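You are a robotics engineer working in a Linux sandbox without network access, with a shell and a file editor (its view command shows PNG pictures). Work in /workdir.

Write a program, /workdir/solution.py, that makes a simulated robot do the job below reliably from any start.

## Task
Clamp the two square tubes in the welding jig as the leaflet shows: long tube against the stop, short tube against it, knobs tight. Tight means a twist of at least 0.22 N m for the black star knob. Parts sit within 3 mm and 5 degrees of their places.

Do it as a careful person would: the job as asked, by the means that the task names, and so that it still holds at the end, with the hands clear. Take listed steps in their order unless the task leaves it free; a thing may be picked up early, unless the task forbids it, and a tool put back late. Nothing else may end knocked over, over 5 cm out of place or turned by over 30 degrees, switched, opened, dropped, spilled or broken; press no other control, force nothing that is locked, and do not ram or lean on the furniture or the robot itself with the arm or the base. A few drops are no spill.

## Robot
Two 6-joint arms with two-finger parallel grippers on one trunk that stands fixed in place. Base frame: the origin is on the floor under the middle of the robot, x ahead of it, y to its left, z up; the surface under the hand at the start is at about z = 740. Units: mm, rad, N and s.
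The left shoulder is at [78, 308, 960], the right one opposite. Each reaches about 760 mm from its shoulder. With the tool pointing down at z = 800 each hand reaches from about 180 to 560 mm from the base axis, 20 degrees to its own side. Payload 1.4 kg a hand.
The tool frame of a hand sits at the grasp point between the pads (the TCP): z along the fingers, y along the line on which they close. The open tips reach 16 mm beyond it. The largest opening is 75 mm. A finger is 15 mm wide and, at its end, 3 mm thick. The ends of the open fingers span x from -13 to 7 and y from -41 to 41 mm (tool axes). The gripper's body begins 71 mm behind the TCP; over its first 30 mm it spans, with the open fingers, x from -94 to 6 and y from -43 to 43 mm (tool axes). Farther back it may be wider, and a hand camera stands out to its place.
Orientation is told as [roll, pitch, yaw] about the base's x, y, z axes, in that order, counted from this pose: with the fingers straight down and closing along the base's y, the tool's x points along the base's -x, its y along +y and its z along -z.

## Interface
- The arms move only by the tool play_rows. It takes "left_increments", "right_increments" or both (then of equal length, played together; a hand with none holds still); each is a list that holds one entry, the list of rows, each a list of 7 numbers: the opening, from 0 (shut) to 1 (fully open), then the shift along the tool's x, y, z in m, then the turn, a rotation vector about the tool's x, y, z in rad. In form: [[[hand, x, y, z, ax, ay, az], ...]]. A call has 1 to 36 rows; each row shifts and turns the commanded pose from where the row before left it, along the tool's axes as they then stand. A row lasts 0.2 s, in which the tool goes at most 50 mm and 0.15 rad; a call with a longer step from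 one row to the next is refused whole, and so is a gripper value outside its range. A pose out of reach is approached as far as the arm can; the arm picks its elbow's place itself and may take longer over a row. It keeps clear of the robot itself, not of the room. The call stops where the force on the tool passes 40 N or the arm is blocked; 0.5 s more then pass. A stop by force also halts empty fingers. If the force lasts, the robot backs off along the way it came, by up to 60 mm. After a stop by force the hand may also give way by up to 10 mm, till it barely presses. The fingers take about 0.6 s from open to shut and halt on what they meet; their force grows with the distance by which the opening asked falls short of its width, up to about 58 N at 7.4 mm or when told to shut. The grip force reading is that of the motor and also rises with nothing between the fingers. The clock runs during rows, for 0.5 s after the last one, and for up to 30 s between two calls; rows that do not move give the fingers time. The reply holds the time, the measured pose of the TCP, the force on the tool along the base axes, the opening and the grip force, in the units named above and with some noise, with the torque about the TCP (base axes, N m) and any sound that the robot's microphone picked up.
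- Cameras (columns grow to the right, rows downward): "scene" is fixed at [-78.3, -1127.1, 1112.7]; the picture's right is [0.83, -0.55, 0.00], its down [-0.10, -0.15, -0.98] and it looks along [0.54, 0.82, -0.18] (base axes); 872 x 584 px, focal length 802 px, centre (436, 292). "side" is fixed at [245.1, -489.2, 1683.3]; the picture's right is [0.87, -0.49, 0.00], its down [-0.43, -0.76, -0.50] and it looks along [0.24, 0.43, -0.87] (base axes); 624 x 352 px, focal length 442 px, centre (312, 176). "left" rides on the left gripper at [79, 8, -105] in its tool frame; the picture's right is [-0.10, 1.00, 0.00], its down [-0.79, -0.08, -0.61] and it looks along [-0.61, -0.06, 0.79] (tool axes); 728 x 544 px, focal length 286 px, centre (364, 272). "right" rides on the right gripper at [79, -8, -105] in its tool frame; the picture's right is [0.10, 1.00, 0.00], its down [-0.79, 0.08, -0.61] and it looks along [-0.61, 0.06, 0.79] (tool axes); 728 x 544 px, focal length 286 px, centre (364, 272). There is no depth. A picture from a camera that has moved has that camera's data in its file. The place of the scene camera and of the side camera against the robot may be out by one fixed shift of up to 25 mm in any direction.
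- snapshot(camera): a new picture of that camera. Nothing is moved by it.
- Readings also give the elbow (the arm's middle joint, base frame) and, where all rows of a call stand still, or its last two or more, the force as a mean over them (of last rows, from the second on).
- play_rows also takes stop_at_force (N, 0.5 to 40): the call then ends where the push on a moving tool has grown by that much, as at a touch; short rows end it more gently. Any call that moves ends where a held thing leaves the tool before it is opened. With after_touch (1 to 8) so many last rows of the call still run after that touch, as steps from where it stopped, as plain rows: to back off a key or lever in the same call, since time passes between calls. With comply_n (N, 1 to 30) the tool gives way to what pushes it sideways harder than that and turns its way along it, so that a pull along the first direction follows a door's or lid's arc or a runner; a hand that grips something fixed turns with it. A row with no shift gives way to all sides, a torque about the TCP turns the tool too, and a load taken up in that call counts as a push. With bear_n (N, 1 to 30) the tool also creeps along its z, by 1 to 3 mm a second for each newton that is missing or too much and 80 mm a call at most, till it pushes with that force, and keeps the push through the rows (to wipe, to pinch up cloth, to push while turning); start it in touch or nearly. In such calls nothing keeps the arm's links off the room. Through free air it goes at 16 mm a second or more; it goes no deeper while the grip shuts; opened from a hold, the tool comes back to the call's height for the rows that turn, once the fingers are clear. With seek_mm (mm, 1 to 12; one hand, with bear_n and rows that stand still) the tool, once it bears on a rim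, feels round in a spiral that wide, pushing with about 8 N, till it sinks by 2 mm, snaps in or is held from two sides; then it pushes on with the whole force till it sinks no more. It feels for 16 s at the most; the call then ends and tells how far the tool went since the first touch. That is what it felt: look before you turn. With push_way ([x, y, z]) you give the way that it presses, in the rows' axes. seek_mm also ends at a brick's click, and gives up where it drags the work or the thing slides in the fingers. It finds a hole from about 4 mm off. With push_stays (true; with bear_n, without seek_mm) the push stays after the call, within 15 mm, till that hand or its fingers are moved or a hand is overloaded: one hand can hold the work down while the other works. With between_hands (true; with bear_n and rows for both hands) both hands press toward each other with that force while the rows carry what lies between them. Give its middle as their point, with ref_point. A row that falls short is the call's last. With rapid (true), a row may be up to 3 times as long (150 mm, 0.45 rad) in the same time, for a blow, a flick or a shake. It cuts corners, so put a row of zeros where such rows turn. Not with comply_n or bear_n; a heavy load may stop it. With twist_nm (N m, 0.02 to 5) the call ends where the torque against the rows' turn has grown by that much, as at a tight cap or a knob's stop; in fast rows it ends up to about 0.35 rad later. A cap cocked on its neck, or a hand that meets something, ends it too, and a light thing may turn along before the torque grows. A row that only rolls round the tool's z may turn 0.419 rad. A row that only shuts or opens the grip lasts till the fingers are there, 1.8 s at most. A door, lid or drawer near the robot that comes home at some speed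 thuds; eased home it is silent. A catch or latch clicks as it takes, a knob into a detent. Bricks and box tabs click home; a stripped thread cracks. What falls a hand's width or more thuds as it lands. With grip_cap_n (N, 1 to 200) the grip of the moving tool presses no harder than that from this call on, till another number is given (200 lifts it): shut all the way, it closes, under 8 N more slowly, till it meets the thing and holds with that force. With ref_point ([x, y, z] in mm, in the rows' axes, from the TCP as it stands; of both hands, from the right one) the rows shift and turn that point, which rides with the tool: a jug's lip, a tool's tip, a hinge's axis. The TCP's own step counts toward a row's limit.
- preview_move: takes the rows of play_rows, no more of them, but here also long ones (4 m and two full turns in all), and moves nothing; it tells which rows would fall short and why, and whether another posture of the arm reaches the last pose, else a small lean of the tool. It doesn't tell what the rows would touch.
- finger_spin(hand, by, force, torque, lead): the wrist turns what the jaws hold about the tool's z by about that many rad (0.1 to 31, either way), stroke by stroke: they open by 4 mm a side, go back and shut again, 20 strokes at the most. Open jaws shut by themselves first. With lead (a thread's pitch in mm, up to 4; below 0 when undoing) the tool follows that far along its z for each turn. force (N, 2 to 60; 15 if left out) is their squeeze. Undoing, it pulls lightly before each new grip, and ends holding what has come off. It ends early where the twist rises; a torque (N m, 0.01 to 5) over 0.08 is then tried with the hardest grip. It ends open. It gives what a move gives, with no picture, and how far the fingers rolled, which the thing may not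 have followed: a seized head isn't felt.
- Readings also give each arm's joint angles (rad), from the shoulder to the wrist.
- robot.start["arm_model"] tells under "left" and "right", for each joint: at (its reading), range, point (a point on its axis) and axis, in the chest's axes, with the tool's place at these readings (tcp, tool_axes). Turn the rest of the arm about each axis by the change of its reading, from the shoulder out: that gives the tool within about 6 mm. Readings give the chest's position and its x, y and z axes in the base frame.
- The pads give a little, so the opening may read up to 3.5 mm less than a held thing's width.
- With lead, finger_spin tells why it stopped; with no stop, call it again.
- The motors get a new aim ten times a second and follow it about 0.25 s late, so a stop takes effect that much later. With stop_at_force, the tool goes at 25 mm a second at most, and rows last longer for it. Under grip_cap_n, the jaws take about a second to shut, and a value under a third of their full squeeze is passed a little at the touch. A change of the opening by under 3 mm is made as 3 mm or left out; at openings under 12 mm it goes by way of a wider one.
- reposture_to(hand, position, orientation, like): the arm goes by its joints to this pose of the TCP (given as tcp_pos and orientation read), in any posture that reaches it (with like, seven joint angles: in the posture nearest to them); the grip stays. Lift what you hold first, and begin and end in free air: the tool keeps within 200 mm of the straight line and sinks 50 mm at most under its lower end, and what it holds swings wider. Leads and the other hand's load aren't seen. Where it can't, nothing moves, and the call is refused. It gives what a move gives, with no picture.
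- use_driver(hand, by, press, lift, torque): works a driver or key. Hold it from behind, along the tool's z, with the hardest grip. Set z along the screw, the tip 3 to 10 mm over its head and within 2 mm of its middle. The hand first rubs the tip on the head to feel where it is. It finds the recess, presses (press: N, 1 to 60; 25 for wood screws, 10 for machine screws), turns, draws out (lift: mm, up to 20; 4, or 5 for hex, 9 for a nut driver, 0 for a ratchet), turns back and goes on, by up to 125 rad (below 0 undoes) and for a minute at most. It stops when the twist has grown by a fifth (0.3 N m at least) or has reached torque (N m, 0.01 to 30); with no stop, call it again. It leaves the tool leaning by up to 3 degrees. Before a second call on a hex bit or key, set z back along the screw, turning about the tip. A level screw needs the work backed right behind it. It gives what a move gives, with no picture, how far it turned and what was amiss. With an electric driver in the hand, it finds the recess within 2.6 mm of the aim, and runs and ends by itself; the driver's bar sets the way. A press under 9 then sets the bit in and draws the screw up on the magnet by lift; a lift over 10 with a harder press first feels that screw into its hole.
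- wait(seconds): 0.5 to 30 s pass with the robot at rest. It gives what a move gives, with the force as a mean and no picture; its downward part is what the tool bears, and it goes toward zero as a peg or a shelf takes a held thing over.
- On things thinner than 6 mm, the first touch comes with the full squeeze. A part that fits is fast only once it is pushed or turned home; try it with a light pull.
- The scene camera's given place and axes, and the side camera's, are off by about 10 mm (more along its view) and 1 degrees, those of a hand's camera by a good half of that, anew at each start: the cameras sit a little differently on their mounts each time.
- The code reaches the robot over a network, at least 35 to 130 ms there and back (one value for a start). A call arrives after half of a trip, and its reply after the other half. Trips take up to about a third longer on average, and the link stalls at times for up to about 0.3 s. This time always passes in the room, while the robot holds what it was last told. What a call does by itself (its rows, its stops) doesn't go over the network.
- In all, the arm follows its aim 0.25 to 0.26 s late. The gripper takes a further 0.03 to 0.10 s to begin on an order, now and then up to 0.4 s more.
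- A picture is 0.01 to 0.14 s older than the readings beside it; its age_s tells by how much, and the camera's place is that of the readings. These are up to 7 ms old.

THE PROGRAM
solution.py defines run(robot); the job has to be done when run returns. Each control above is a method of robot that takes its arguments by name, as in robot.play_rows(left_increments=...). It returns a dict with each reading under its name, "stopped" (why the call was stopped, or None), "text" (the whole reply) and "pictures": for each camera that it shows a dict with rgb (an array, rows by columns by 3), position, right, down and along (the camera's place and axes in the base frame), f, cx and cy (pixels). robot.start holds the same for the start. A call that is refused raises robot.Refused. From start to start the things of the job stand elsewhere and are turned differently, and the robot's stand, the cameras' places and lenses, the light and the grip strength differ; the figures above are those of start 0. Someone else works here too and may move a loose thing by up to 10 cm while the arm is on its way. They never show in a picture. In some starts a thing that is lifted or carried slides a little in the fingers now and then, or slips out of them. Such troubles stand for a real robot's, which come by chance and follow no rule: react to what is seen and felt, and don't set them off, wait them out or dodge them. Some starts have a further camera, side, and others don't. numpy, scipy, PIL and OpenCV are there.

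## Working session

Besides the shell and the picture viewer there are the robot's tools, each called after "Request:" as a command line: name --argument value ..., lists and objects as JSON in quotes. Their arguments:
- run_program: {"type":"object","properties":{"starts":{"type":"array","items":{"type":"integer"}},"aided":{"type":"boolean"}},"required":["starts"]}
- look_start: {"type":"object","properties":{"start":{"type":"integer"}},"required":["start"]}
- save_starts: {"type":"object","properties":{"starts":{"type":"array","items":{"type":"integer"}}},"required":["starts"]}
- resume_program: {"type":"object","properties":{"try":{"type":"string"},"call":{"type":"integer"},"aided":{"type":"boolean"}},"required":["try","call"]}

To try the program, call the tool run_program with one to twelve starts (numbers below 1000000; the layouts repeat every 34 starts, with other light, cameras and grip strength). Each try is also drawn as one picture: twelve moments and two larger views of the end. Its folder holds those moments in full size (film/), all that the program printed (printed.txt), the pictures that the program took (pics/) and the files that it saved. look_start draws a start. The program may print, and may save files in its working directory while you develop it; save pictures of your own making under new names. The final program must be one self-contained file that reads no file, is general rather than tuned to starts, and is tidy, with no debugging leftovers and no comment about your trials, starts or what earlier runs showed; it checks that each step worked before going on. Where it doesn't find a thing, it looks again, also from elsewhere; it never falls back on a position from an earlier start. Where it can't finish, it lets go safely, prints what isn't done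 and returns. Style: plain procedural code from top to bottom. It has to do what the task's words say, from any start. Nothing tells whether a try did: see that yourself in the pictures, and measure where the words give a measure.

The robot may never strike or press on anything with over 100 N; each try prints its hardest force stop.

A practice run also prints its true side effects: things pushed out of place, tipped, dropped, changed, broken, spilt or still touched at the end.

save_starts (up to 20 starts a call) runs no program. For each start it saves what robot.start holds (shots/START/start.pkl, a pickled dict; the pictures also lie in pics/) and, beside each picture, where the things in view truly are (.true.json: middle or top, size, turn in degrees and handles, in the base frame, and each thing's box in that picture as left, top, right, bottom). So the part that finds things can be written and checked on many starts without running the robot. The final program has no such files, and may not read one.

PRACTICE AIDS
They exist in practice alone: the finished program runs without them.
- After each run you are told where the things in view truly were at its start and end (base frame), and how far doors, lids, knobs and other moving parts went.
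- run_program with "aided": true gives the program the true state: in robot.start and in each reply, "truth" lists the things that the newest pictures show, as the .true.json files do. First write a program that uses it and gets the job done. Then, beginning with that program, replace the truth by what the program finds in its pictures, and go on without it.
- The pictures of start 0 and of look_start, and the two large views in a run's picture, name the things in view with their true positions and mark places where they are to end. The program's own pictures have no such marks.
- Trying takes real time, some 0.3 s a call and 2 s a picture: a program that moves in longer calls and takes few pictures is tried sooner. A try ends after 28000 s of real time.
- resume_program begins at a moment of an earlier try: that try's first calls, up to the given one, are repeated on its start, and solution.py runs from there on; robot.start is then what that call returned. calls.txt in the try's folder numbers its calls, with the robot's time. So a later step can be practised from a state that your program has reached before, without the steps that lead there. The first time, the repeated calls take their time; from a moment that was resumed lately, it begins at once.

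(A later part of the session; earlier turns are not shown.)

```bash
cd /workdir && cat src/a_geom.py; cat t51.py; cat x7.py; cat t49.py
```

```text
"""Clamp two square tubes in the welding jig, in the order of the leaflet.

All poses are 4x4 matrices in millimetres in the jig's frame: the origin is the middle of
the plate's top, x points away from the yellow stripe and z up. Each arm calibrates itself
against the plate's hole pattern. Parts are found by fitting their edges in the pictures of
the hand cameras, and are regripped or passed on where one grip can't take them to their place.
"""
import contextlib
import functools
import itertools

import cv2
import numpy as np
from scipy.optimize import least_squares
from scipy.spatial import ConvexHull
from scipy.spatial.transform import Rotation

PI = np.pi
DEG = PI / 180
X, Y, Z = np.eye(3)
HANDS = ("left", "right")
BENCH = -26.0
SLAB = 18.0
PIN = 16.0


class Record:
    """A bundle of named values."""

    def __init__(self, **fields):
        self.__dict__.update(fields)


class Trouble(Exception):
    """A step did not work out."""


# ---------------------------------------------------------------- geometry

def turn(axis, angle):
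    return cv2.Rodrigues(np.asarray(axis, float) * angle)[0]


def frame(place=(0, 0, 0), axes=None):
    pose = np.eye(4)
    pose[:3, 3] = place
    if axes is not None:
        pose[:3, :3] = axes
    return pose


def spins(axis, angles):
    """A stack of turns about the x, y or z axis."""
    first, second = (axis + 1) % 3, (axis + 2) % 3
    axes = np.zeros(np.shape(angles) + (3, 3))
    axes[..., axis, axis] = 1
    axes[..., first, first] = axes[..., second, second] = np.cos(angles)
    axes[..., second, first] = np.sin(angles)
    axes[..., first, second] = -np.sin(angles)
    return axes


def frames(places, axes):
    poses = np.zeros(np.broadcast_shapes(np.shape(places)[:-1], np.shape(axes)[:-2]) + (4, 4))
    poses[..., :3, :3], poses[..., :3, 3], poses[..., 3, 3] = axes, places, 1
    return poses


def spun(axis, angle, place=(0, 0, 0)):
    return frame(place, turn(axis, angle))


def inverse(pose):
    return frame(-pose[:3, :3].T @ pose[:3, 3], pose[:3, :3].T)


def carry(pose, points):
    return np.asarray(points, float) @ pose[:3, :3].T + pose[:3, 3]


def carry_all(poses, points):
    return points @ np.swapaxes(poses[:, :3, :3], 1, 2) + poses[:, None, :3, 3]


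def unit(vectors):
    return vectors / np.maximum(np.linalg.norm(vectors, axis=-1, keepdims=True), 1e-9)


def size(vector):
    return float(np.linalg.norm(vector))


def rotation_vector(axes):
    return Rotation.from_matrix(axes).as_rotvec()


def shifted(poses, shifts):
    return frames(poses[..., :3, 3] + shifts, poses[..., :3, :3])


def nudged(pose, change, pivot):
    """The pose shifted by change[:3] and turned by change[3:] about the pivot."""
    axes = turn(change[3:], 1)
    return frame(pivot + change[:3] - axes @ pivot, axes) @ pose


def difference(pose, origin, pivot):
    """The change that takes origin to pose, for a pivot in their own frame."""
    return np.r_[carry(pose, pivot) - carry(origin, pivot),
                 rotation_vector(pose[:3, :3] @ origin[:3, :3].T)]


def slope(pose):
    return float(np.arccos(np.clip(pose[2, 2], -1, 1)))


def heading(pose):
    return float(np.arctan2(pose[1, 0], pose[0, 0]))


# ---------------------------------------------------------------- shapes

def circle(radius, z, middle=(0, 0), count=28):
    angles = np.arange(count) * 2 * PI / count
    return np.c_[middle[0] + radius * np.cos(angles), middle[1] + radius * np.sin(angles),
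                 np.full(count, float(z))]


def rectangle(x0, x1, y0, y1, z):
    return np.array([[x0, y0, z], [x1, y0, z], [x1, y1, z], [x0, y1, z]], float)


def edge_points(start, end, first, second, step):
    """Points along an edge: place, direction, and the normals of the two faces."""
    count = max(1, round(size(end - start) / step))
    places = start + np.outer((np.arange(count) + 0.5) / count, end - start)
    return np.c_[places, np.tile(np.r_[unit(end - start), first, second], (count, 1))]


def marking(outline, normal, step=2.5):
    ends = np.roll(outline, -1, 0)
    return np.vstack([edge_points(a, b, normal, normal, step) for a, b in zip(outline, ends)])


def loft_edges(low, high, step=2.5):
    """Edges of the body between two outlines that run anticlockwise about low -> high."""
    up = unit(high.mean(0) - low.mean(0))
    next_low, next_high = np.roll(low, -1, 0), np.roll(high, -1, 0)
    sides = unit(np.cross(next_low - low, high - low))
    edges = []
    for i, side in enumerate(sides):
        edges += [edge_points(low[i], next_low[i], -up, side, step),
                  edge_points(high[i], next_high[i], up, side, step),
                  edge_points(low[i], high[i], sides[i - 1], side, step)]
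    return np.vstack(edges)


def solid(corners):
    """A convex body: its corners and the planes that bound it."""
    hull = ConvexHull(corners)
    planes = np.unique(hull.equations.round(4), axis=0)
    return Record(corners=hull.points[hull.vertices], planes=planes)


def block(x0, x1, y0, y1, z0, z1):
    return solid(np.vstack([rectangle(x0, x1, y0, y1, z0), rectangle(x0, x1, y0, y1, z1)]))


def shape(lofts, marks=(), solids=None, step=2.5):
    """A rigid thing made of lofts; solids stand in for them where they aren't convex."""
    edges = np.vstack([loft_edges(low, high, step) for low, high in lofts] + list(marks))
    bend = np.sum(edges[:, 6:9] * edges[:, 9:12], axis=1)
    solids = solids or [solid(np.vstack(loft)) for loft in lofts]
    corners = np.vstack([body.corners for body in solids])
    low, high = corners.min(0), corners.max(0)
    # Within the outline a sharp edge shows, a marking unless it is seen edge-on, and a soft edge never.
    least_facing = np.select([bend < 0.85, bend > 0.99999], [0, 0.33], np.inf)
    return Record(edges=edges, least_facing=least_facing, solids=solids, corners=corners,
                  bounds=[block(*np.c_[low, high].ravel())], middle=(low + high) / 2, radius=size(high - low) / 2,
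                  longest=(high - low).argmax())


def profile(points, x):
    return np.array([[x, y, z] for y, z in points], float)


def pin_lofts():
    return [(circle(7.8, -14.5), circle(7.8, 0)), (circle(6.3, -PIN), circle(7.8, -14.5))]


def cradle_shape():
    wall = [(13.1, 8), (13.1, 20.4), (14.8, 24), (19, 24), (19, 0)]
    outline = wall[::-1] + [(-y, z) for y, z in wall]
    solids = [block(-11, 11, -19, 19, 0, 8), solid(np.vstack(sum(pin_lofts(), ())))]
    solids += [solid([[x, side * y, z] for y, z in wall + [(13.1, 0)] for x in (-11, 11)]) for side in (-1, 1)]
    return shape([(profile(outline, -11), profile(outline, 11)), *pin_lofts()], solids=solids, step=2)


def stop_shape():
    body = (circle(11.5, 0), circle(11.5, 34))
    return shape([body, *pin_lofts()], solids=[solid(np.vstack(body)), solid(np.vstack(sum(pin_lofts(), ())))])


def knob_shape():
    radii = 16.2 + 1.5 * np.cos(np.arange(36) * PI / 3)
    star = circle(1, 0, count=36) * radii[:, None]
    under, over = star + 14 * Z, star + np.outer(np.minimum(43 - radii, 28), Z)
    hub = (circle(10, 0), circle(10, 14))
    solids = [solid(np.vstack(hub)), solid(np.vstack([circle(14.5, 14, count=12), circle(14.5, 28, count=12)]))]
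    solids += [solid(np.vstack([ring[(lobe + np.array([-1, 0, 1, 17, 18, 19])) % 36] for ring in (under, over)]))
               for lobe in (0, 6, 12)]
    marks = [marking(circle(4.1, 28, count=12), Z), marking(circle(4.6, 0, count=12), -Z), marking(circle(15, 28), Z)]
    return shape([(under, over), hub], marks, solids)


def tube_shape(length):
    square = np.array([(-1, -1), (1, -1), (1, 1), (-1, 1)])
    bores = [marking(profile(10.9 * square, end * length / 2), end * X) for end in (-1, 1)]
    return shape([(profile(12.5 * square, -length / 2), profile(12.5 * square, length / 2))], bores, step=3)


def bridge_shape():
    outline = [(-72, 0), (-64.5, 0), (-64.5, 33), (64.5, 33), (64.5, 0), (72, 0), (72, 41), (-72, 41)]
    solids = [block(-11, 11, -72, 72, 33, 41), block(-11, 11, -72, -64.5, 0, 33), block(-11, 11, 64.5, 72, 0, 33)]
    marks = [marking(circle(4.6, z, (0, y), 16), normal, 2) for y in (-45, 45) for z, normal in ((41, Z), (33, -Z))]
    return shape([(profile(outline, -11), profile(outline, 11))], marks, solids, step=3)


def slab_shape(depth, width):
    low, high = (rectangle(-depth / 2, depth / 2, -width / 2, width / 2, z) for z in (0, SLAB))
    return shape([], [marking(high, Z, 8)], [solid(np.vstack([low, high]))])


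HOLES = np.array([[x, y, 0.0] for x in (-50, 0, 50) for y in (-100, -50, 0, 50, 100)])
RINGS = [(50, 50), (50, -50), (0, 0), (-50, 0), (50, 100)]
STUDS = [(-25, 45), (-25, -45)]
STUD_TOP = 55.0


def plate_shape():
    slab = (rectangle(-85, 85, -135, 135, -12), rectangle(-85, 85, -135, 135, 0))
    marks = [marking(circle(8.15, 0, hole, 16), Z) for hole in HOLES]
    marks += [marking(circle(12.6, 0, ring, 16), Z, 5) for ring in RINGS]
    marks.append(marking(rectangle(-82.4, -71.9, -131, 131, 0), Z, 6))
    solids = [block(-85, 85, -135, 135, BENCH, 0)]
    solids += [solid(np.vstack([circle(4.6, z, stud, 8) for z in (0, STUD_TOP)])) for stud in STUDS]
    plate = shape([slab], marks, solids, step=8)
    on_top = plate.edges[:, 2] > -0.1
    plate.edges, plate.least_facing = plate.edges[on_top], plate.least_facing[on_top]
    return plate


def leaflet_shape():
    """The room behind the plate in which the leaflet leans, as a flight of steps."""
    steps = [block(235 + 25 * k, 600, -255, min(222 + 10 * k, 260), BENCH, BENCH + 40 * (k + 1)) for k in range(8)]
    return shape([], [marking(rectangle(235, 600, -255, 222, BENCH), Z, 500)], steps)


def beam_shape():
    """The robot's beam that carries both arms, in the base frame."""
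    return shape([tuple(rectangle(-150, 159, -430, 430, z) for z in (800, 872))], step=500)


SHAPES = {"plate": plate_shape(), "board": slab_shape(280, 240), "rack": slab_shape(240, 160),
          "cradle": cradle_shape(), "stop": stop_shape(), "knob": knob_shape(),
          "long tube": tube_shape(200), "short tube": tube_shape(120), "bridge": bridge_shape(),
          "leaflet": leaflet_shape(), "beam": beam_shape()}

# Points well within each part, at which its colour is read.
SHAPES["cradle"].core = np.vstack([profile([(0, 3), (-16, 6), (16, 6), (-16, 17), (16, 17)], x) for x in (-6, 6)])
SHAPES["stop"].core = np.vstack([circle(6, z, count=4) for z in (8, 26)])
SHAPES["knob"].core = circle(10, 20, count=8)
SHAPES["bridge"].core = np.outer(np.arange(-60, 61, 15), Y) + 37 * Z
SHAPES["long tube"].core = np.outer(np.arange(-80, 81, 20), X)
SHAPES["short tube"].core = np.outer(np.arange(-40, 41, 10), X)

# Sections of a finger: z, x of its far edge, and its thickness.
FINGER = [(16, -8, 3), (-10, -30, 7.5), (-30, -50, 15.5), (-44, -78, 21.5), (-52, -94, 25), (-66, -94, 25)]
FINGER_FRONT = 6.0
FULL_OPENING = 75.0


def finger_sections(width, side):
    inner = side * width / 2
    return [rectangle(far, FINGER_FRONT, inner, inner + side * thick, z) for z, far, thick in FINGER]


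def hand_solids(width):
    """Fingers and body of a gripper in its tool frame."""
    solids = [block(-94, 7, -52, 52, -101, -63)]
    for side in (-1, 1):
        sections = finger_sections(width, side)
        solids += [solid(np.vstack(pair)) for pair in zip(sections, sections[1:])]
    return solids


def surface(corners, step):
    """Points on the faces of a body with eight corners, given as two rings of four."""
    counts = [int(np.ceil(size(corners[k] - corners[0]) / step)) + 1 for k in (1, 3, 4)]
    grid = np.stack(np.meshgrid(*[np.linspace(0, 1, count) for count in counts]), -1).reshape(-1, 3)
    u, v, w = grid[np.any((grid == 0) | (grid == 1), axis=1)].T
    ring = np.c_[(1 - u) * (1 - v), u * (1 - v), u * v, (1 - u) * v]
    return np.c_[ring * (1 - w[:, None]), ring * w[:, None]] @ corners


@functools.lru_cache
def hand_points(width):
    """Points on the fingers, body, wrist and camera of a gripper."""
    boxes = [(-94, 7, -52, 52, -101, -66), (-84, -4, -40, 40, -200, -101), (73, 97, -20, 20, -125, -101)]
    points = [surface(np.vstack([rectangle(*box[:4], z) for z in box[4:]]), 20) for box in boxes]
    for side in (-1, 1):
        sections = finger_sections(width, side)
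        points += [surface(np.vstack(pair), step) for pair, step in
                   zip(zip(sections, sections[1:]), (6, 8, 12, 16, 20))]
    return np.unique(np.vstack(points).round(1), axis=0)


from dev import *
ns=load();globals().update(ns)
c=loadcell(ns,'runs/036_start116/state218.pkl',True);recal(ns,c)
p=np.array([-233,-365,-9.])
ims=[]
for name,vs in (('first',c.views[:51]),('all',c.views[51:107])):
    tv=functools.lru_cache(lambda z: top_view(vs, z, WORK_LOW, WORK_HIGH, 2.5))
    L=likely_places(c,'knob',tv,WORK_LOW,2.5)
    print(name,[(i,q) for i,(q,a) in enumerate(L) if size(q-p[:2])<30],len(L))
    col,val=tv(-14);im=(col*val[...,None])[::-1,::-1,::-1].copy()
    for i,(q,a) in enumerate(L[:30]):
        r,k=((q-WORK_LOW)/2.5).astype(int);cv2.circle(im,(int(im.shape[1]-1-k),int(im.shape[0]-1-r)),7,(0,255,0) if i<8 else (0,0,255),1)
    ims.append(cv2.resize(im,None,fx=2.4,fy=2.4))
    ch=best_views(vs,np.r_[p[:2],25],[],5)
    row=np.hstack([overlay(ns,v,[],37,p,3) for v in ch]);ims.append(cv2.resize(row,(ims[0].shape[1],222)))
    for odd in (False,True):identify(c,vs,'knob',p[:2],0,odd)
cv2.imwrite('o.png',np.vstack(ims))
def run(robot):
    for path,last in CASES:
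        cell=restore(robot,path)
        if all(size(forward(a.hand,a.joints)[:3,3]-robot.start[a.hand+'_tcp_pos'])<3 for a in cell.arms):break
    else:raise Exception('no state')
    note(cell.working,robot.start)
    try:
        for _ in range(20):
            if len(steps_undone(cell))>10-last:
                install(cell,*steps_undone(cell)[0]);checkpoint(cell,'step')
    except Trouble as t:print('TROUBLE',t)
    finally:dump(cell)
CASES=[('/workdir/runs/031_start108/state105.pkl',5),('/workdir/runs/031_start106/state473.pkl',10)]
from dev import *
ns=load();globals().update(ns)
c=loadcell(ns,'runs/031_start102/state315.pkl')
print([t.kind for t in c.things])
for xy,yaw in (((176,-305),103),((209,-396),96),((224,-403),95),((240,-300),90),((260,-300),90),((250,-380),95),((280,-330),90)):
    t=Record(kind='long tube',pose=spun(Z,yaw*DEG,(*xy,-13.5)),halo=1.5,placed=False);c.things.append(t)
    t0=time.time();p=plan_drag(c,t)
    print(xy,size(to_shoulder(p.arm,middle_of(t))),p.cost,p.start[:3,2],p.start[:3,1],carry(inverse(t.pose)@p.start,16*Z),size((p.end-p.start)[:3,3]),time.time()-t0)
    c.things.remove(t)
```

```bash
cd /workdir && cat src/e_move.py; cat dbg.py; cat dev.py
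```

```text
# ---------------------------------------------------------------- keeping clear

MAP_LOW, MAP_STEP, MAP_SIZE = np.array([-600.0, -900.0]), 2.0, (600, 900)


def map_cells(points):
    return np.clip(((points[..., :2] - MAP_LOW) / MAP_STEP).round().astype(int), 0, np.array(MAP_SIZE) - 1)


def height_map(cell, margin, without=()):
    """How high things stand at each place, each widened by the margin."""
    bodies = [carry(thing.pose, body.corners) for thing in cell.things if thing not in without
              for body in SHAPES[thing.kind].solids]
    bodies.append(carry(base_pose(cell.arms[0], cell.arms[0].flaws), BEAM))
    heights = np.full(MAP_SIZE, BENCH, np.float32)
    for corners in sorted(bodies, key=lambda corners: corners[:, 2].max()):
        outline = cv2.convexHull(map_cells(corners)[:, ::-1].astype(np.int32))
        cv2.fillConvexPoly(heights, outline, float(corners[:, 2].max()))
    reach = round(margin / MAP_STEP)
    return np.maximum(cv2.dilate(heights, (disc(reach, reach) > 0).astype(np.uint8)), cell.ground)


def clearance(heights, poses, points):
    """For each pose, how far its lowest point stays above the map."""
    gaps, points = np.empty(len(poses)), np.c_[points, np.ones(len(points))].T.astype(np.float32)
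    on_map = (np.linalg.inv(frame([*MAP_LOW, 0], np.diag([MAP_STEP, MAP_STEP, 1]))) @ poses).astype(np.float32)
    for start in range(0, len(poses), 100):
        rows, columns, levels = (on_map[start:start + 100, axis] @ points for axis in range(3))
        under = cv2.remap(heights, columns, rows, cv2.INTER_NEAREST, borderMode=cv2.BORDER_REPLICATE)
        gaps[start:start + 100] = (levels - under).min(1)
    return gaps


def outline_of(arm):
    """Points on the hand and on what it holds, in the tool frame."""
    points = hand_points(round(max(arm.width, arm.opening)))
    if arm.held:
        points = np.vstack([points, carry(arm.grip, SHAPES[arm.held.kind].edges[::3, :3])])
    return points


def eased(arm, poses):
    """Readings for the poses, each leaned about its TCP by as little as puts it in reach."""
    leans = np.repeat(np.r_[np.arange(0, 10, 0.25), np.arange(10, 50.0)], 2) * np.tile([-DEG, DEG], 80)
    outward = -to_shoulder(arm, poses[:, :3, 3])
    facing = spins(2, np.arctan2(outward[:, 1], outward[:, 0]))[:, None]
    axes = facing @ spins(1, leans) @ np.swapaxes(facing, 2, 3) @ poses[:, None, :3, :3]
    joints, reachable = solve(arm, frames(poses[:, None, :3, 3], axes))
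    rows, first = np.arange(len(poses)), reachable.argmax(1)
    return joints[rows, first], reachable[rows, first]


def eased_out(arm, poses):
    """The same, with each pose moved ahead by as much as keeps the hand off the robot."""
    lacking = np.clip(10 - body_gap(arm.hand, eased(arm, poses)[0]), 0, 30)
    return eased(arm, shifted(poses, np.outer(lacking, arm.base[:3, 0])))


def straight(start, end, step):
    """Poses on the way from start to end, without the start."""
    change = difference(end, start, np.zeros(3))
    count = int(np.ceil(max(size(change[:3]), 200 * size(change[3:]), 1e-3) / step))
    return np.array([nudged(start, change * k / count, start[:3, 3]) for k in range(1, count + 1)])


def divided(hand, waypoints, pace):
    """A path through the waypoints in joint space, in steps that one row can take."""
    path = [waypoints[0]]
    for end in waypoints[1:]:
        for count in range(1, 200):
            piece = np.linspace(path[-1], end, count + 1)
            steps = rows_between(forward(hand, piece))
            if max(np.linalg.norm(steps[:, :3], axis=1).max() / 0.048,
                   np.linalg.norm(steps[:, 3:], axis=1).max() / 0.145) < pace:
                break
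        path += list(piece[1:])


def rows_between(poses):
    steps = np.linalg.inv(poses[:-1]) @ poses[1:]
    return np.c_[steps[:, :3, 3] / 1000, rotation_vector(steps[:, :3, :3])]


def rising(arm, joints, rise):
    """Waypoints straight up from these readings, as far as the arm gets."""
    lifts = np.outer(np.arange(20, rise + 1, 20), Z)
    if not len(lifts):
        return [joints]
    path, reachable = eased_out(arm, shifted(true_tool(arm, joints), lifts))
    return [joints, *path[np.cumprod(reachable) > 0]]


def route(cell, arm, goal, margin=14):
    """Waypoints to the goal that go up, across and down as far as the things between ask for."""
    heights, points = height_map(cell, margin, [arm.held]), outline_of(arm)
    best, widest = None, -np.inf
    for out, back in sorted(itertools.product((0, 40, 80, 140), repeat=2), key=sum):
        ascent, descent = rising(arm, arm.joints, out), rising(arm, goal, back)[::-1]
        for arch in (0, 0.2, 0.4):
            across = [ascent[-1], descent[0]]
            if arch:
                across.insert(1, np.mean(across, axis=0) - [0, arch, 0, 0, 0, 0])
            path = divided(arm.hand, across, 0.5)
            gap = min(clearance(heights, true_tool(arm, path), points).min(), body_gap(arm.hand, path).min() + 8)
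            if gap > widest + 2:
                best, widest = ascent[:-1] + across + descent[1:], gap
            if gap > 16:
                return best
    if widest < 0 and margin > 4:
        return route(cell, arm, goal, 4)
    if widest < 0:
        raise Trouble("no free way for the %s arm" % arm.hand)
    return best


# ---------------------------------------------------------------- moving

def note(arm, reply):
    """Take in the readings of a reply."""
    axes = pointing(*reply[arm.hand + "_orientation"][::-1])
    arm.joints = refined(arm.hand, joints_read(arm.hand, reply), frame(reply[arm.hand + "_tcp_pos"], axes))
    arm.width = reply[arm.hand + "_gripper_width"]
    arm.force = np.array(reply[arm.hand + "_wrist_force"])  #DBG
    arm.reply = reply
    return reply


def play(arm, aims, **options):
    """Lead the arm through commanded poses in the base frame. Tells whether it went all the way."""
    steps = rows_between(np.array([arm.aim, *aims]))
    rows = np.c_[np.full(len(steps), arm.opening / FULL_OPENING), steps].tolist()
    for start in range(0, len(rows), 36):
        reply = note(arm, arm.robot.play_rows(**{arm.hand + "_increments": [rows[start:start + 36]]}, **options))
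        if reply["stopped"] or "short" in reply["text"]:
            log("  stopped:", reply["stopped"], [line for line in reply["text"].split("\n") if "short" in line])  #DBG
            arm.aim, arm.aim_known = forward(arm.hand, arm.joints), False
            return False
    arm.aim = aims[-1]
    return True


def follow(arm, waypoints, pace=1.0, free=True, **options):
    """Go through readings, commanding ahead of them by what the joints' friction holds back.

    What is left over at the end of a move through free air is made up for in the next ones.
    """
    path = np.array([arm.joints, *waypoints])
    commands = [backward(arm.hand, arm.aim)]
    for before, after in zip(path, path[1:]):
        arm.sense = np.where(np.abs(after - before) > 1e-3, np.sign(after - before), arm.sense)
        commands.append(after + FRICTION_LAG * arm.sense)
    aims = list(forward(arm.hand, divided(arm.hand, commands, pace)[1:]))
    if not play(arm, aims + aims[-1:] * 2, **options):
        return False
    if free:
        arm.aim = forward(arm.hand, commands[-1] + (0.4 if arm.aim_known else 1) * (arm.joints - path[-1]))
        arm.aim_known = True
    return True


def tool_of(arm):
    return true_tool(arm, arm.joints, arm.sense)


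def glide(arm, tool, pace=0.4, **options):
    """Move the tool on a straight line."""
    joints, reachable = eased(arm, straight(tool_of(arm), tool, 18))
    if not reachable[0]:
        raise Trouble("the %s arm is at the end of its reach" % arm.hand)
    return follow(arm, joints[np.cumprod(reachable) > 0], pace, **options)


def set_fingers(arm, opening):
    arm.opening = min(opening, FULL_OPENING)
    play(arm, [arm.aim] * 2)


def travel(cell, arm, goal):
    for _ in range(3):
        unhindered = follow(arm, route(cell, arm, goal)[1:], 0.7 if arm.held else 1.0)
        if arm.held:
            check_held(cell, arm)
        if unhindered and np.abs(arm.joints - goal).max() < 0.1:
            return
    raise Trouble("the %s arm is held up" % arm.hand)


def travel_above(cell, arm, tool, height):
    joints, reachable = eased_out(arm, shifted(tool, height * Z)[None])
    if not reachable[0]:
        raise Trouble("a place is out of the %s arm's reach" % arm.hand)
    travel(cell, arm, joints[0])


def park(cell, arm):
    travel(cell, arm, backward(arm.hand, frame([250, 490 * SIDE[arm.hand], 990], TOOL_DOWN)))


def take_turn(cell, arm):
    """Get the other arm out of the way."""
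    if cell.working not in (None, arm):
        park(cell, cell.working)
    cell.working = arm


def look(arm):
    return make_view(arm, arm.robot.snapshot(camera=arm.hand)["pictures"][arm.hand])


def look_from(cell, arm, joints):
    """Take a picture from this posture, or from as near to it as the arm gets."""
    with contextlib.suppress(Trouble):
        travel(cell, arm, joints)
    return look(arm)


def viewpoints(cell, arm, target, near, far, steep):
    """Free postures that show the target ahead of the fingers, and the directions it is seen from."""
    count, draw = 2500, cell.random.uniform
    axes = pointing(draw(-PI, PI, count), draw(-1.1, 0.7, count), draw(-0.7, 0.7, count))
    mount = camera_mount(arm.hand, arm.flaws)
    sight = unit(np.c_[draw(-0.25, 0.25, count), draw(-0.55, -0.35, count), np.ones(count)]) @ mount[:3, :3].T
    offsets = mount[:3, 3] + sight * draw(near, far, (count, 1))
    poses = frames(target - np.einsum("nij,nj->ni", axes, offsets), axes)
    directions = -np.einsum("nij,nj->ni", axes, sight)
    joints, good = solve(arm, poses)
    good &= (directions[:, 2] > steep) & (joints[:, 2] > JOINT_LOW[2] + 0.08) & (body_gap(arm.hand, joints) > 20)
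    good[good] = clearance(height_map(cell, 24), poses[good], hand_points(FULL_OPENING)[::2]) > 24
    if good.sum() < 5 and far < 600:
        return viewpoints(cell, arm, target, near, far + 50, steep - 0.05)
    if not good.any():
        raise Trouble("the %s hand can't get a view" % arm.hand)
    return joints[good], directions[good]


def lock_on_plate(cell, arm):
    """Find the plate and set the arm's base frame by it."""
    target, reach = np.zeros(3), 240
    for _ in range(10):
        joints, directions = viewpoints(cell, arm, target, 300, 360, 0.8)
        view = look_from(cell, arm, joints[np.argmax(directions[:, 2] - 0.1 * np.abs(joints - arm.joints).max(1))])
        fit = find_plate(view, target, reach)
        log("plate", arm.hand, fit.score, fit.count, fit.pose[:3, 3])  #DBG
        if fit.score < 0.55 or fit.count < 150:
            target, reach = np.r_[cell.random.uniform(-1, 1, 2) * [100, 200], 0], 240
            continue
        arm.base = spun(Z, -heading(fit.pose)) @ frame(-fit.pose[:3, 3] * [1, 1, 0]) @ arm.base
        if size(fit.pose[:2, 3]) < 35 and abs(heading(fit.pose)) < 0.2 and fit.score > 0.7:
            return
        target, reach = np.zeros(3), 120
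    raise Trouble("the jig's plate is not to be seen")


def gauge_arm(cell, arm):
    """Look at the plate from postures that differ widely, and calibrate the arm. Returns the views."""
    joints, directions = viewpoints(cell, arm, np.zeros(3), 190, 330, 0.6)
    spaced = np.c_[joints * [2, 1, 1, 1, 1.5, 0.8], directions]
    chosen, views = [directions[:, 2].argmax()], []
    while len(chosen) < 20:
        chosen.append(np.linalg.norm(spaced[:, None] - spaced[chosen], axis=2).min(1).argmax())
    while chosen and len(arm.sightings) < 12:
        wanted = chosen[:12 - len(arm.sightings)]
        nearest = min(wanted, key=lambda k: np.abs(joints[k] - arm.joints).max())
        chosen.remove(nearest)
        views.append(look_from(cell, arm, joints[nearest]))
        fit = find_plate(views[-1], np.zeros(3), 30)
        if fit.score > 0.6 and fit.count > 150 and abs(heading(fit.pose)) < 0.3:
            sight_plate(arm, views[-1], fit)
            calibrate(arm)
        log("gauge", arm.hand, fit.score, fit.count, fit.pose[:3, 3])  #DBG
    if len(arm.sightings) < 6:
        raise Trouble("the %s arm can't be calibrated on the plate" % arm.hand)
    log("flaws", arm.misfit, arm.flaws[:3], arm.flaws[3:21] / DEG, arm.flaws[21:24], arm.flaws[24:] / DEG)  #DBG
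    return views


def set_up(robot):
    """What is known at the start: the arms' readings, and a rough guess at where the jig stands."""
    fixtures = [Record(kind="plate", pose=np.eye(4), halo=0, placed=True),
                Record(kind="leaflet", pose=np.eye(4), halo=-60, placed=True)]
    cell = Record(arms=[], things=fixtures, ground=STUD_TOP + 10, working=None, last_seen={},
                  random=np.random.default_rng(0))
    for hand in HANDS:
        arm = Record(robot=robot, hand=hand, base=frame([-465, -80, BENCH - 740]), flaws=USUAL_FLAWS.copy(),
                     sightings=[], sense=np.zeros(6), opening=FULL_OPENING, held=None, grip=None, aim_known=False)
        note(arm, robot.start)
        arm.aim = forward(hand, arm.joints)
        cell.arms.append(arm)
    return cell


def look_at(cell, arm, target, near, far, count, steep=0.6):
    """Take pictures of a place from directions that differ."""
    joints, directions = viewpoints(cell, arm, target, near, far, steep)
    taken, views = [], []
    for _ in range(count):
        novelty = np.min([np.linalg.norm(directions - other, axis=1) for other in taken + [-Z]], axis=0)
        effort = np.abs(joints - arm.joints).max(1)
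        choice = np.argmax(np.minimum(novelty, 0.75) + 0.4 * directions[:, 2] - 0.1 * effort)
        taken.append(directions[choice])
        views.append(look_from(cell, arm, joints[choice]))
    return views


import pickle,time
np.set_printoptions(suppress=True,precision=2,linewidth=220)
import sys as _sys
LOGFILE=_sys.stdout if 'OFFLINE' in globals() else open('log.txt','w')
def log(*a):
    print(*[round(float(x),2) if isinstance(x,(float,np.floating)) else x for x in a],file=LOGFILE,flush=True)
def pack_view(v):
    d={k:x for k,x in v.__dict__.items() if k not in('image','clear','hand','arm','held') and not k.startswith('_')}
    d['jpg']=cv2.imencode('.webp',v.image,[cv2.IMWRITE_WEBP_QUALITY,101])[1];d['mask']=cv2.imencode('.png',v.clear.astype(np.uint8))[1]
    d['h']=v.arm.hand;d['held']=[(t.kind,t.pose) for t in v.held];d['solids']=[(b.corners,b.planes) for b in v.hand]
    return d
NVIEWS=[0]
def keep(v):
    NVIEWS[0]+=1
    with open('views.pkl','ab' if NVIEWS[0]>1 else 'wb') as f:pickle.dump(pack_view(v),f)
def plain(t):return {k:x for k,x in t.__dict__.items() if isinstance(x,(str,float,int,bool,np.ndarray,np.generic,type(None)))}
def dump(cell,name='cell.pkl',first=0):
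    pickle.dump(dict(views=[],arms=[dict(plain(a),sightings=[s.__dict__ for s in a.sightings]) for a in cell.arms],
        things=[plain(t) for t in cell.things],working=cell.working and cell.working.hand,ground=cell.ground),open(name,'wb'))
class Counted:
    def __init__(s,robot,n=0):s.robot=robot;s.n=n;s.start=robot.start;s.Refused=robot.Refused
    def __getattr__(s,name):
        f=getattr(s.robot,name)
        def g(**k):
            s.n+=1;return f(**k)
        return g
def checkpoint(cell,tag=''):
    for a in cell.arms:
        if a.held:a.heldi=cell.things.index(a.held)
    n=cell.arms[0].robot.n;log('== checkpoint',n,tag,'t',cell.arms[0].reply['time_s'],cell.arms[1].reply['time_s'],'views',NVIEWS[0],'MB',__import__('resource').getrusage(0).ru_maxrss//1000,'cpu',time.process_time());dump(cell,'state%d.pkl'%n)
def restore(robot,path):
    d=pickle.load(open(path,'rb'));robot=Counted(robot,int(path.split('state')[1][:-4]))
    cell=Record(arms=[],things=[Record(**t) for t in d['things']],views=[],ground=d['ground'],working=None,last_seen={},random=np.random.default_rng(0))
    for a in d['arms']:
        arm=Record(**a);arm.robot=robot;arm.sightings=[Record(**s) for s in arm.sightings];arm.reply=dict(time_s=0);cell.arms.append(arm)
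        if arm.hand==d['working']:cell.working=arm
        if 'held' not in a:arm.held=cell.things[arm.heldi]
    return cell
def rays(view, pixels):
    pixels = np.asarray(pixels, float)
    local = np.concatenate([(pixels - view.centre) / view.focal, np.ones(pixels.shape[:-1] + (1,))], -1)
    return local @ view.camera[:3, :3].T


def on_level(view, pixels, z):
    """Where the rays of pixels meet a level plane."""
    along, eye = rays(view, pixels), view.camera[:3, 3]
    return eye + along * ((z - eye[2]) / np.minimum(along[..., 2:], -1e-3))


import glob,pickle,sys,os
def load(names=None):
    ns={'OFFLINE':1}
    for f in sorted(glob.glob('/workdir/src/*.py')):
        if names is None or os.path.basename(f)[0] in names: exec(compile(open(f).read(),f,'exec'),ns)
    exec(open('/workdir/dbg.py').read(),ns)
    return ns
def overlay(ns,view,items,half=None,centre=None,k=4,gamma=.7,others=()):
    import numpy as np,cv2
    im=np.clip(255*(np.maximum(view.image[...,::-1],0)/255.)**gamma,0,255).astype(np.uint8)
    o=np.zeros(2)
    if half:
        c=ns['project'](view,np.array([centre]))[0][0].round().astype(int);c=np.clip(c,-half,[728+half,544+half]);o=c-half
        im=cv2.warpAffine(im,np.float32([[1,0,-o[0]],[0,1,-o[1]]]),(2*half,2*half))
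    im=cv2.resize(im,None,fx=k,fy=k,interpolation=cv2.INTER_CUBIC)
    for model,pose in items:
        e=ns['visible_edges'](view,model,pose,others)
        for u in ns['project'](view,ns['carry'](pose,e[:,:3]))[0]:
            cv2.circle(im,tuple((((u-o+.5)*k-.5)*4).round().astype(int).tolist()),4 if k>=2 else 2,(0,255,0),-1,cv2.LINE_AA,2)
    return im

def loadcell(ns,path,views=None):
    views=path.endswith('cell.pkl') if views is None else views
    import numpy as np,cv2
    R=ns['Record'];d=pickle.load(open(path,'rb'))
    cell=R(arms=[R(hand=a['hand'],base=a['base'],flaws=a['flaws'],sightings=[R(**s) for s in a['sightings']],held=None,width=75,opening=75,sense=np.zeros(6)) for a in d['arms']],things=[R(**t) for t in d['things']],views=[],ground=-26.,working=None,last_seen={},random=np.random.default_rng(0))
    vp=os.path.dirname(path)+'/views.pkl'
    if views and os.path.exists(vp):
        f=open(vp,'rb')
        while f.peek(1):d['views'].append(pickle.load(f))
    for v in d['views']:
        v=dict(v);im=cv2.imdecode(v.pop('jpg'),1);m=cv2.imdecode(v.pop('mask'),0)>0
        v['held']=[R(kind=k,pose=p,halo=1.5) for k,p in v['held']];v['hand']=[R(corners=c,planes=p) for c,p in v.pop('solids')]
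        cell.views.append(R(image=im,clear=m,arm=cell.arms[v['h']=='right'],**v))
    return cell
def recal(ns,cell):
    for v in cell.views:
        v.tool=ns['true_tool'](v.arm,v.joints,v.sense);v.camera=v.tool@ns['camera_mount'](v.arm.hand,v.arm.flaws)
def show(v,g=.7):
    import numpy as np
    return np.clip(255*(v.image[...,::-1]/255.)**g,0,255).astype(np.uint8)
def truth(s):
    import numpy as np
    from truth import things
    T=things(s%34);pl=np.array([t for t in T if 'plate' in t['name']][0]['centre']);pl[2]=766;out=[]
    for t in T:
        n=t['name'];k='long tube' if 'long' in n else 'short tube' if 'short' in n else n.split()[-1]
        if k not in('leaflet','plate') and not any(o[0]==k and np.linalg.norm(o[1]+pl-t['centre'])<6 for o in out):out.append((k,np.array(t['centre'])-pl,t['yaw'],t['tilt']))
    return out
```

```bash
cd /workdir && cat runs/036_start110/printed.txt; grep -n "" runs/036_start110/log.txt | tail -60 | cut -c1-220; ls runs/036_start110
```

```text
Trying again: the cradle slipped out of the fingers
Trying again: the cradle slipped out of the fingers
Trying again: the cradle lies where no grip takes it to its place
Trying again: the cradle lies where no grip takes it to its place
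Trying again: the cradle lies where no grip takes it to its place
Trying again: the cradle lies where no grip takes it to its place
Trying again: the cradle lies where no grip takes it to its place
Trying again: the cradle lies where no grip takes it to its place
Trying again: the cradle lies where no grip takes it to its place
Trying again: the cradle lies where no grip takes it to its place
Trying again: the cradle lies where no grip takes it to its place
Trying again: the cradle lies where no grip takes it to its place
Trying again: the cradle lies where no grip takes it to its place
Trying again: the cradle lies where no grip takes it to its place
Stopped: the cradle does not get into its place
Not done: cradle, stop, long tube, short tube, bridge, knob, knob
244:drag left inf [ 0.12 -0.02 -0.99] [-0.13  0.99 -0.04] [ 18.6  153.79  21.99] 0
245:SETBACK the cradle lies where no grip takes it to its place
246:== checkpoint 329 stage t 548.7 91.1 views 139 MB 419 cpu 109.85
247:  refit rack 0.94 169 [ 1.11  0.3  -0.45  0.06 -0.09  0.  ]
248:   cand cradle False [ 24.84 147.04] score 0.78 759 tint 1.0 [ 15.22 155.28 -15.31] 89.92
249:  plate 0.9 117 [-0.21  0.44 -0.43  0.02  0.03  0.06]
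250:  in place 0.34 23 [ 0.08  0.15  5.82 -0.25  0.42 59.87] 5.73
251:  plate 0.85 262 [ 0.41  0.33 -0.21 -0.08 -0.05  0.07]
252:  plate 0.9 283 [-0.39  0.29  0.24 -0.01  0.11  0.  ]
253:  in place 0.81 335 [ 0.21  0.31 -0.24 -0.05  0.3   0.34] 22.41
254:  plate 0.9 283 [-0.41  0.27  0.33 -0.01  0.12 -0.  ]
255:  in place 0.7 119 [-0.02  0.01  0.5   0.73 -0.56 -0.02] 5.26
256:  plate 0.89 283 [-0.4   0.26  0.37 -0.02  0.11 -0.  ]
257:  in place 0.78 163 [ 0.07  0.03 -0.01 -0.28  0.7   0.18] 6.02
258:cradle left inf direct 38 no 0 tilt [0. 0.] [ 15.19 159.28 -14.88] 89.92
259:drag left inf [ 0.17 -0.08 -0.98] [-0.17  0.98 -0.11] [ 18.11 155.49  20.99] 0
260:SETBACK the cradle lies where no grip takes it to its place
261:== checkpoint 344 stage t 570.5 91.1 views 148 MB 419 cpu 115.32
262:   cand cradle False [ 10.22 150.28] score 0.79 746 tint 0.93 [ 14.91 154.9  -14.79] 89.39
263:  plate 0.88 330 [ 0.67 -0.17 -0.24  0.01  0.02 -0.02]
264:  in place 0.85 145 [ 0.11  0.05 -0.3  -0.85  0.1   1.06] 3.31
265:  plate 0.88 331 [ 0.68 -0.19 -0.27  0.01  0.02 -0.02]
266:  in place 0.82 170 [-0.02 -0.13 -0.28 -0.3  -0.65  1.44] 5.67
267:  plate 0.88 330 [ 0.61 -0.17 -0.24  0.01  0.02 -0.02]
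268:  in place 0.86 130 [ 0.09 -0.02 -0.08 -0.43 -0.88  0.67] 7.3
269:cradle left inf direct 38 no 0 tilt [0. 0.] [ 14.93 158.9  -14.83] 89.39
270:drag left inf [ 0.19 -0.03 -0.98] [-0.07  1.   -0.05] [ 17.5  154.46  21.22] 0
271:SETBACK the cradle lies where no grip takes it to its place
272:== checkpoint 355 stage t 583.9 91.1 views 155 MB 419 cpu 119.57
273:   cand cradle False [ 19.91 149.9 ] score 0.8 809 tint 0.97 [ 14.55 154.48 -14.87] 88.76
274:  plate 0.85 342 [-0.01  0.33 -0.67 -0.01  0.06  0.03]
275:  in place 0.79 150 [ 0.16 -0.02 -0.09 -0.96 -0.32  1.85] 1.15
276:  plate 0.9 231 [-0.27  0.49 -0.46  0.06 -0.03  0.04]
277:  plate 0.91 129 [-0.53 -0.22 -0.49  0.06  0.02 -0.02]
278:  in place 0.83 439 [ 0.33  0.3  -0.25 -0.43 -0.11  0.48] 17.39
279:  plate 0.9 129 [-0.41 -0.18 -0.43  0.06  0.01 -0.02]
280:  in place 0.41 5 [ -0.01   0.02   5.13  -0.96  -1.7  -58.16] 3.18
281:  plate 0.87 320 [-0.19  0.3  -0.2   0.08  0.    0.05]
282:  plate 0.84 246 [ 0.75 -1.03 -0.58 -0.   -0.07 -0.03]
283:  in place 0.81 304 [-0.17  0.04 -0.44 -0.31 -0.18  0.42] 14.35
284:  plate 0.83 246 [ 0.73 -0.98 -0.56 -0.01 -0.06 -0.01]
285:  in place 0.82 137 [ 0.05 -0.13 -0.42 -0.14 -0.02  0.49] 7.72
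286:cradle left inf direct 38 no 0 tilt [0. 0.] [ 14.58 158.48 -14.96] 88.76
287:drag left inf [ 0.24 -0.02 -0.97] [ 0.01  1.   -0.02] [ 16.31 153.89  21.09] 0
288:SETBACK the cradle lies where no grip takes it to its place
289:== checkpoint 374 stage t 614.4 91.1 views 166 MB 419 cpu 126.55
290:   cand cradle False [  9.55 146.98] score 0.81 664 tint 0.98 [ 14.6  154.59 -14.6 ] 90.15
291:  plate 0.84 283 [ 0.1   0.19 -0.54 -0.02  0.05 -0.01]
292:  in place 0.81 113 [ 0.23  0.03  0.28 -0.25 -0.53  1.29] 0.59
293:  plate 0.88 343 [-0.61 -0.54  0.18 -0.04  0.02  0.05]
294:  plate 0.87 338 [ 0.49 -0.51 -0.42 -0.09 -0.02  0.06]
295:  in place 0.82 443 [ 0.1   0.11 -0.11 -0.52  0.25  0.43] 16.51
296:  plate 0.88 338 [ 0.47 -0.52 -0.51 -0.09 -0.02  0.05]
297:  in place 0.74 106 [ 0.1   0.17  0.49  0.09 -0.19  0.53] 9.82
298:  plate 0.88 338 [ 0.45 -0.46 -0.5  -0.09 -0.03  0.05]
299:  in place 0.86 161 [-0.12  0.07 -0.62 -0.07 -0.11  0.89] 5.35
300:cradle left inf direct 38 no 0 tilt [0. 0.] [ 14.61 158.59 -14.59] 90.15
301:drag left inf [ 0.09 -0.03 -1.  ] [-0.67  0.74 -0.08] [ 18.77 153.95  21.37] 0
302:SETBACK the cradle lies where no grip takes it to its place
303:== checkpoint 389 stage t 641.5 91.1 views 175 MB 419 cpu 132.37
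calls.txt
cell.pkl
film
film.png
log.txt
pics
printed.txt
solution.py
state105.pkl
state125.pkl
state133.pkl
state167.pkl
state186.pkl
state194.pkl
state224.pkl
state239.pkl
state250.pkl
state269.pkl
state284.pkl
state303.pkl
state318.pkl
state329.pkl
state344.pkl
state355.pkl
state374.pkl
state389.pkl
views.pkl
```

```bash
cd /workdir && cat t36.py t15.py; cat src/b_arm.py
```

```text
from dev import *
ns=load();globals().update(ns)
c=loadcell(ns,f'runs/{sys.argv[1]}/cell.pkl');ix=eval(sys.argv[2]);ims=[cv2.resize(show(c.views[i]),None,fx=.68,fy=.68,interpolation=cv2.INTER_AREA) for i in ix];ims+=[ims[0]*0]*(-len(ims)%3)
cv2.imwrite('o.png',np.vstack([np.hstack(ims[i:i+3]) for i in range(0,len(ims),3)]))
from dev import *
ns=load();globals().update(ns)
def ready(path):
    if os.path.exists(f'{path}/things.pkl'):
        c=loadcell(ns,f'{path}/cell.pkl')
        if os.path.exists(f'{path}/flaws.pkl'):
            for arm,f in zip(c.arms,pickle.load(open(f'{path}/flaws.pkl','rb'))):arm.flaws=f
        c.things=[Record(**t) for t in pickle.load(open(f'{path}/things.pkl','rb'))]
    else:c=loadcell(ns,min(glob.glob(f'{path}/state*.pkl'),key=lambda f:int(f.split('state')[-1][:-4])))
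    for t in c.things[2:]:t.pose=grounded(c,t.kind,t.pose)
    return c
if __name__=='__main__':
  for path in sys.argv[1:]:
    c=ready(path);print(path)
    for kind,goal in STEPS:
        t0=time.time();entry=shifted(goal,-TUBE_GAPS.get(kind,0)*goal[:3,0])
        plans=[plan_transfer(c,t,entry,[]) for t in c.things if t.kind==kind and not t.placed]
        p=min(plans,key=lambda p:p.cost)
        if time.time()-t0>5 or p.cost>4:print('  %-10s'%kind,'%.1fs'%(time.time()-t0),np.array([q.cost for q in plans]),p.arm.hand,'direct' if p.direct else 'VIA','w',p.width,'tilt %.0f lean %.0f'%(np.arcsin(p.tool[2,0])/DEG,np.arcsin(p.tool[2,1])/DEG),'slope %.0f'%(slope(p.thing.pose)/DEG),p.thing.pose[:3,3],flush=True)
        p.thing.pose=goal;p.thing.placed=True
        if kind=='knob':
            q=plan_strokes(c,p.thing,goal)
            if q.cost>2:print('   strokes',q.cost,q.arm.hand,q.start,q.end)
# ---------------------------------------------------------------- the arms' kinematics

SIDE = {"left": 1, "right": -1}
TOOL_DOWN = np.diag([-1.0, 1.0, -1.0])
WRIST_TO_TCP = np.array([44, 0, 166.3])
LENS = np.array([79.2, 0, -105])
UPPER_ARM, FOREARM, CRANK, WRIST_LINK = 264.0, np.hypot(245, 60), np.arctan2(60, 245), 74.0
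JOINT_LOW = np.array([-2.2, -0.9, CRANK + 0.36, -1.49, -1.49, -2.01])
JOINT_HIGH = np.array([2.2, 2.0, 2.75, 1.49, 1.49, 2.01])
FRICTION_LAG = np.array([2, 6, 1, 3, 4, 3]) * 1e-3
BEAM = SHAPES["beam"].corners
HAND_HULL = np.vstack([rectangle(-94, 7, -52, 52, -52), rectangle(-94, 7, -52, 52, -101),
                       rectangle(73, 97, -20, 20, -101), rectangle(73, 97, -20, 20, -125),
                       rectangle(-84, -4, -40, 40, -160), rectangle(-8, 6, -40, 40, 16)])

# How an arm differs from its readings: base (6), joint zeros (5), sag (4), play (6), camera (6).
USUAL_FLAWS = np.r_[np.zeros(11), np.array([0.04, 0.04, 0.36, 0.8, -0.09, -0.02, 0, -0.02, -0.045, -0.05]) * DEG,
                    np.zeros(6)]
FLAW_SPREADS = np.r_[60, 60, 20, np.array([1.2, 1.2, 10, 2, 2, 2.5, 2.5, 3, 0.03, 0.04, 0.2, 0.3]) * DEG,
                     np.full(6, 0.03 * DEG), 5, 5, 5, np.full(3, 0.6 * DEG)]


def shoulder(hand):
    return np.array([60.0, 300.0 * SIDE[hand], 960.0])


def pointing(yaw, pitch, roll):
    """The tool's axes at these angles from pointing straight down."""
    return spins(2, yaw) @ spins(1, pitch) @ spins(0, roll) @ TOOL_DOWN


def linkage(hand, joints):
    """The tool's pose in the base frame, and a point on and the direction of each joint's axis."""
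    axes = spins(2, joints[..., 0])
    place = shoulder(hand) + 0 * axes[..., 0]
    pivots, directions = [place], [axes[..., 2]]
    links = [(20, 0, 0), (0, 0, UPPER_ARM), (245, 0, 60), (0, 0, -WRIST_LINK), (0, 0, 0)]
    for joint, (link, axis, zero) in enumerate(zip(links, (1, 1, 1, 0, 2), (0, PI / 2, PI / 2, 0, 0)), 1):
        place = place + axes @ np.array(link, float)
        pivots.append(place)
        directions.append(axes[..., axis])
        axes = axes @ spins(axis, joints[..., joint] - zero)
    axes = axes @ TOOL_DOWN
    return frames(place + axes @ WRIST_TO_TCP, axes), np.stack(pivots, -2), np.stack(directions, -2)


def forward(hand, joints):
    return linkage(hand, joints)[0]


def backward(hand, poses):
    """Joint angles for tool poses in the base frame; those out of reach get a straight elbow."""
    wrist = poses[..., :3, 3] - poses[..., :3, :3] @ WRIST_TO_TCP - shoulder(hand)
    swing = np.arctan2(wrist[..., 1], wrist[..., 0])
    rest = spins(2, -swing) @ poses[..., :3, :3] @ TOOL_DOWN
    pitch = np.arctan2(rest[..., 0, 2], rest[..., 2, 2])
    out = np.hypot(wrist[..., 0], wrist[..., 1]) + WRIST_LINK * np.sin(pitch) - 20
    up = wrist[..., 2] + WRIST_LINK * np.cos(pitch)
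    bend = np.arccos(np.clip((out ** 2 + up ** 2 - UPPER_ARM ** 2 - FOREARM ** 2) / (2 * UPPER_ARM * FOREARM), -1, 1))
    lift = np.arctan2(out, up) - np.arctan2(FOREARM * np.sin(bend), UPPER_ARM + FOREARM * np.cos(bend))
    return np.stack([swing, lift, bend + CRANK, pitch + PI - lift - bend - CRANK,
                     np.arcsin(np.clip(-rest[..., 1, 2], -1, 1)), np.arctan2(rest[..., 1, 0], rest[..., 1, 1])], -1)


def gravity_torques(hand, joints):
    """What the arm's own weight puts on each joint, in N m."""
    tool, pivots, directions = linkage(hand, joints)
    wrist, along = pivots[..., 4, :], tool[..., :3, 2]
    masses = [(1.4, pivots[..., 1:3, :].mean(-2)), (1.0, pivots[..., 2:4, :].mean(-2)), (0.45, wrist),
              (0.35, wrist + 25 * along), (0.7, wrist + 80 * along)]
    torques = np.zeros(joints.shape)
    for carriers, (mass, middle) in enumerate(masses, 2):
        moments = np.cross(middle[..., None, :] - pivots, -9.81e-3 * mass * Z)
        torques[..., :carriers] += np.sum(moments * directions, -1)[..., :carriers]
    return torques


def joint_errors(hand, flaws, joints, sense):
    sag = gravity_torques(hand, joints) * np.r_[0, flaws[11:15], 0]
    return np.r_[0, flaws[6:11]] + sag + flaws[15:21] * sense


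def base_pose(arm, flaws):
    """The robot's base frame, as this arm sees it in the jig's frame."""
    return arm.base @ nudged(np.eye(4), flaws[:6], shoulder(arm.hand))


def to_shoulder(arm, place):
    """The level way from a place to the arm's shoulder."""
    return (carry(arm.base, shoulder(arm.hand)) - place) * [1, 1, 0]


def true_tool(arm, joints, sense=0, flaws=None):
    """Where the tool really is at these readings."""
    flaws = arm.flaws if flaws is None else flaws
    return base_pose(arm, flaws) @ forward(arm.hand, joints + joint_errors(arm.hand, flaws, joints, sense))


def solve(arm, poses):
    """The readings at which the tool really has these poses, and which of them can be reached."""
    bent = backward(arm.hand, inverse(base_pose(arm, arm.flaws)) @ poses)
    joints, near = bent.copy(), (spare_travel(bent).min(-1) > -0.2) & (bent[..., 2] > CRANK + 0.1)
    for _ in range(2):
        joints[near] = bent[near] - joint_errors(arm.hand, arm.flaws, joints[near], 0)
    return joints, near & (spare_travel(joints).min(-1) > 0)


def spare_travel(joints):
    return np.minimum(joints - JOINT_LOW, JOINT_HIGH - joints)


def distance_to_link(points, start, end):
    link, offsets = (end - start)[..., None, :], points - start[..., None, :]
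    shares = np.clip(np.sum(offsets * link, -1) / np.sum(link * link, -1), 0, 1)
    return np.linalg.norm(offsets - shares[..., None] * link, axis=-1)


def body_gap(hand, joints):
    """How far the hand stays from the robot's beam, from the arms' feet and from its own upper arm."""
    tool, pivots, _ = linkage(hand, joints)
    points, foot = carry_all(tool, HAND_HULL), shoulder("left")
    beam = np.linalg.norm(points - np.clip(points, BEAM.min(0), BEAM.max(0)), axis=-1) - 8
    feet = distance_to_link(np.abs(points), foot - 90 * Z, foot) - 75
    return np.min([beam, feet, distance_to_link(points, pivots[:, 1], pivots[:, 2]) - 65], axis=(0, 2))


def orthonormal(columns):
    left, _, right = np.linalg.svd(np.transpose(columns))
    return left @ right


def camera_mount(hand, flaws=np.zeros(27)):
    side = SIDE[hand]
    axes = orthonormal([[-0.0975 * side, 0.9952, 0], [-0.787, -0.077 * side, -0.6121],
                        [-0.6092, -0.0596 * side, 0.7908]])
    return frame(LENS + 7.8 * side * Y + flaws[21:24], turn(flaws[24:27], 1) @ axes)


def joints_read(hand, reply):
    angles, side = reply[hand + "_joint angles"], SIDE[hand]
    return np.array([-side * angles[0], angles[1], angles[3], angles[4], side * (angles[5] - PI / 2), side * angles[6]])


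def refined(hand, joints, pose):
    """The coarse joint readings, brought into line with a finer reading of the tool's pose."""
    tool, pivots, directions = linkage(hand, joints)
    rates = np.r_[np.cross(directions, tool[:3, 3] - pivots).T, 200 * directions.T]
    change = difference(pose, tool, np.zeros(3)) * [1, 1, 1, 200, 200, 200]
    return joints + np.linalg.solve(rates.T @ rates + 30 ** 2 * np.eye(6), rates.T @ change)
```

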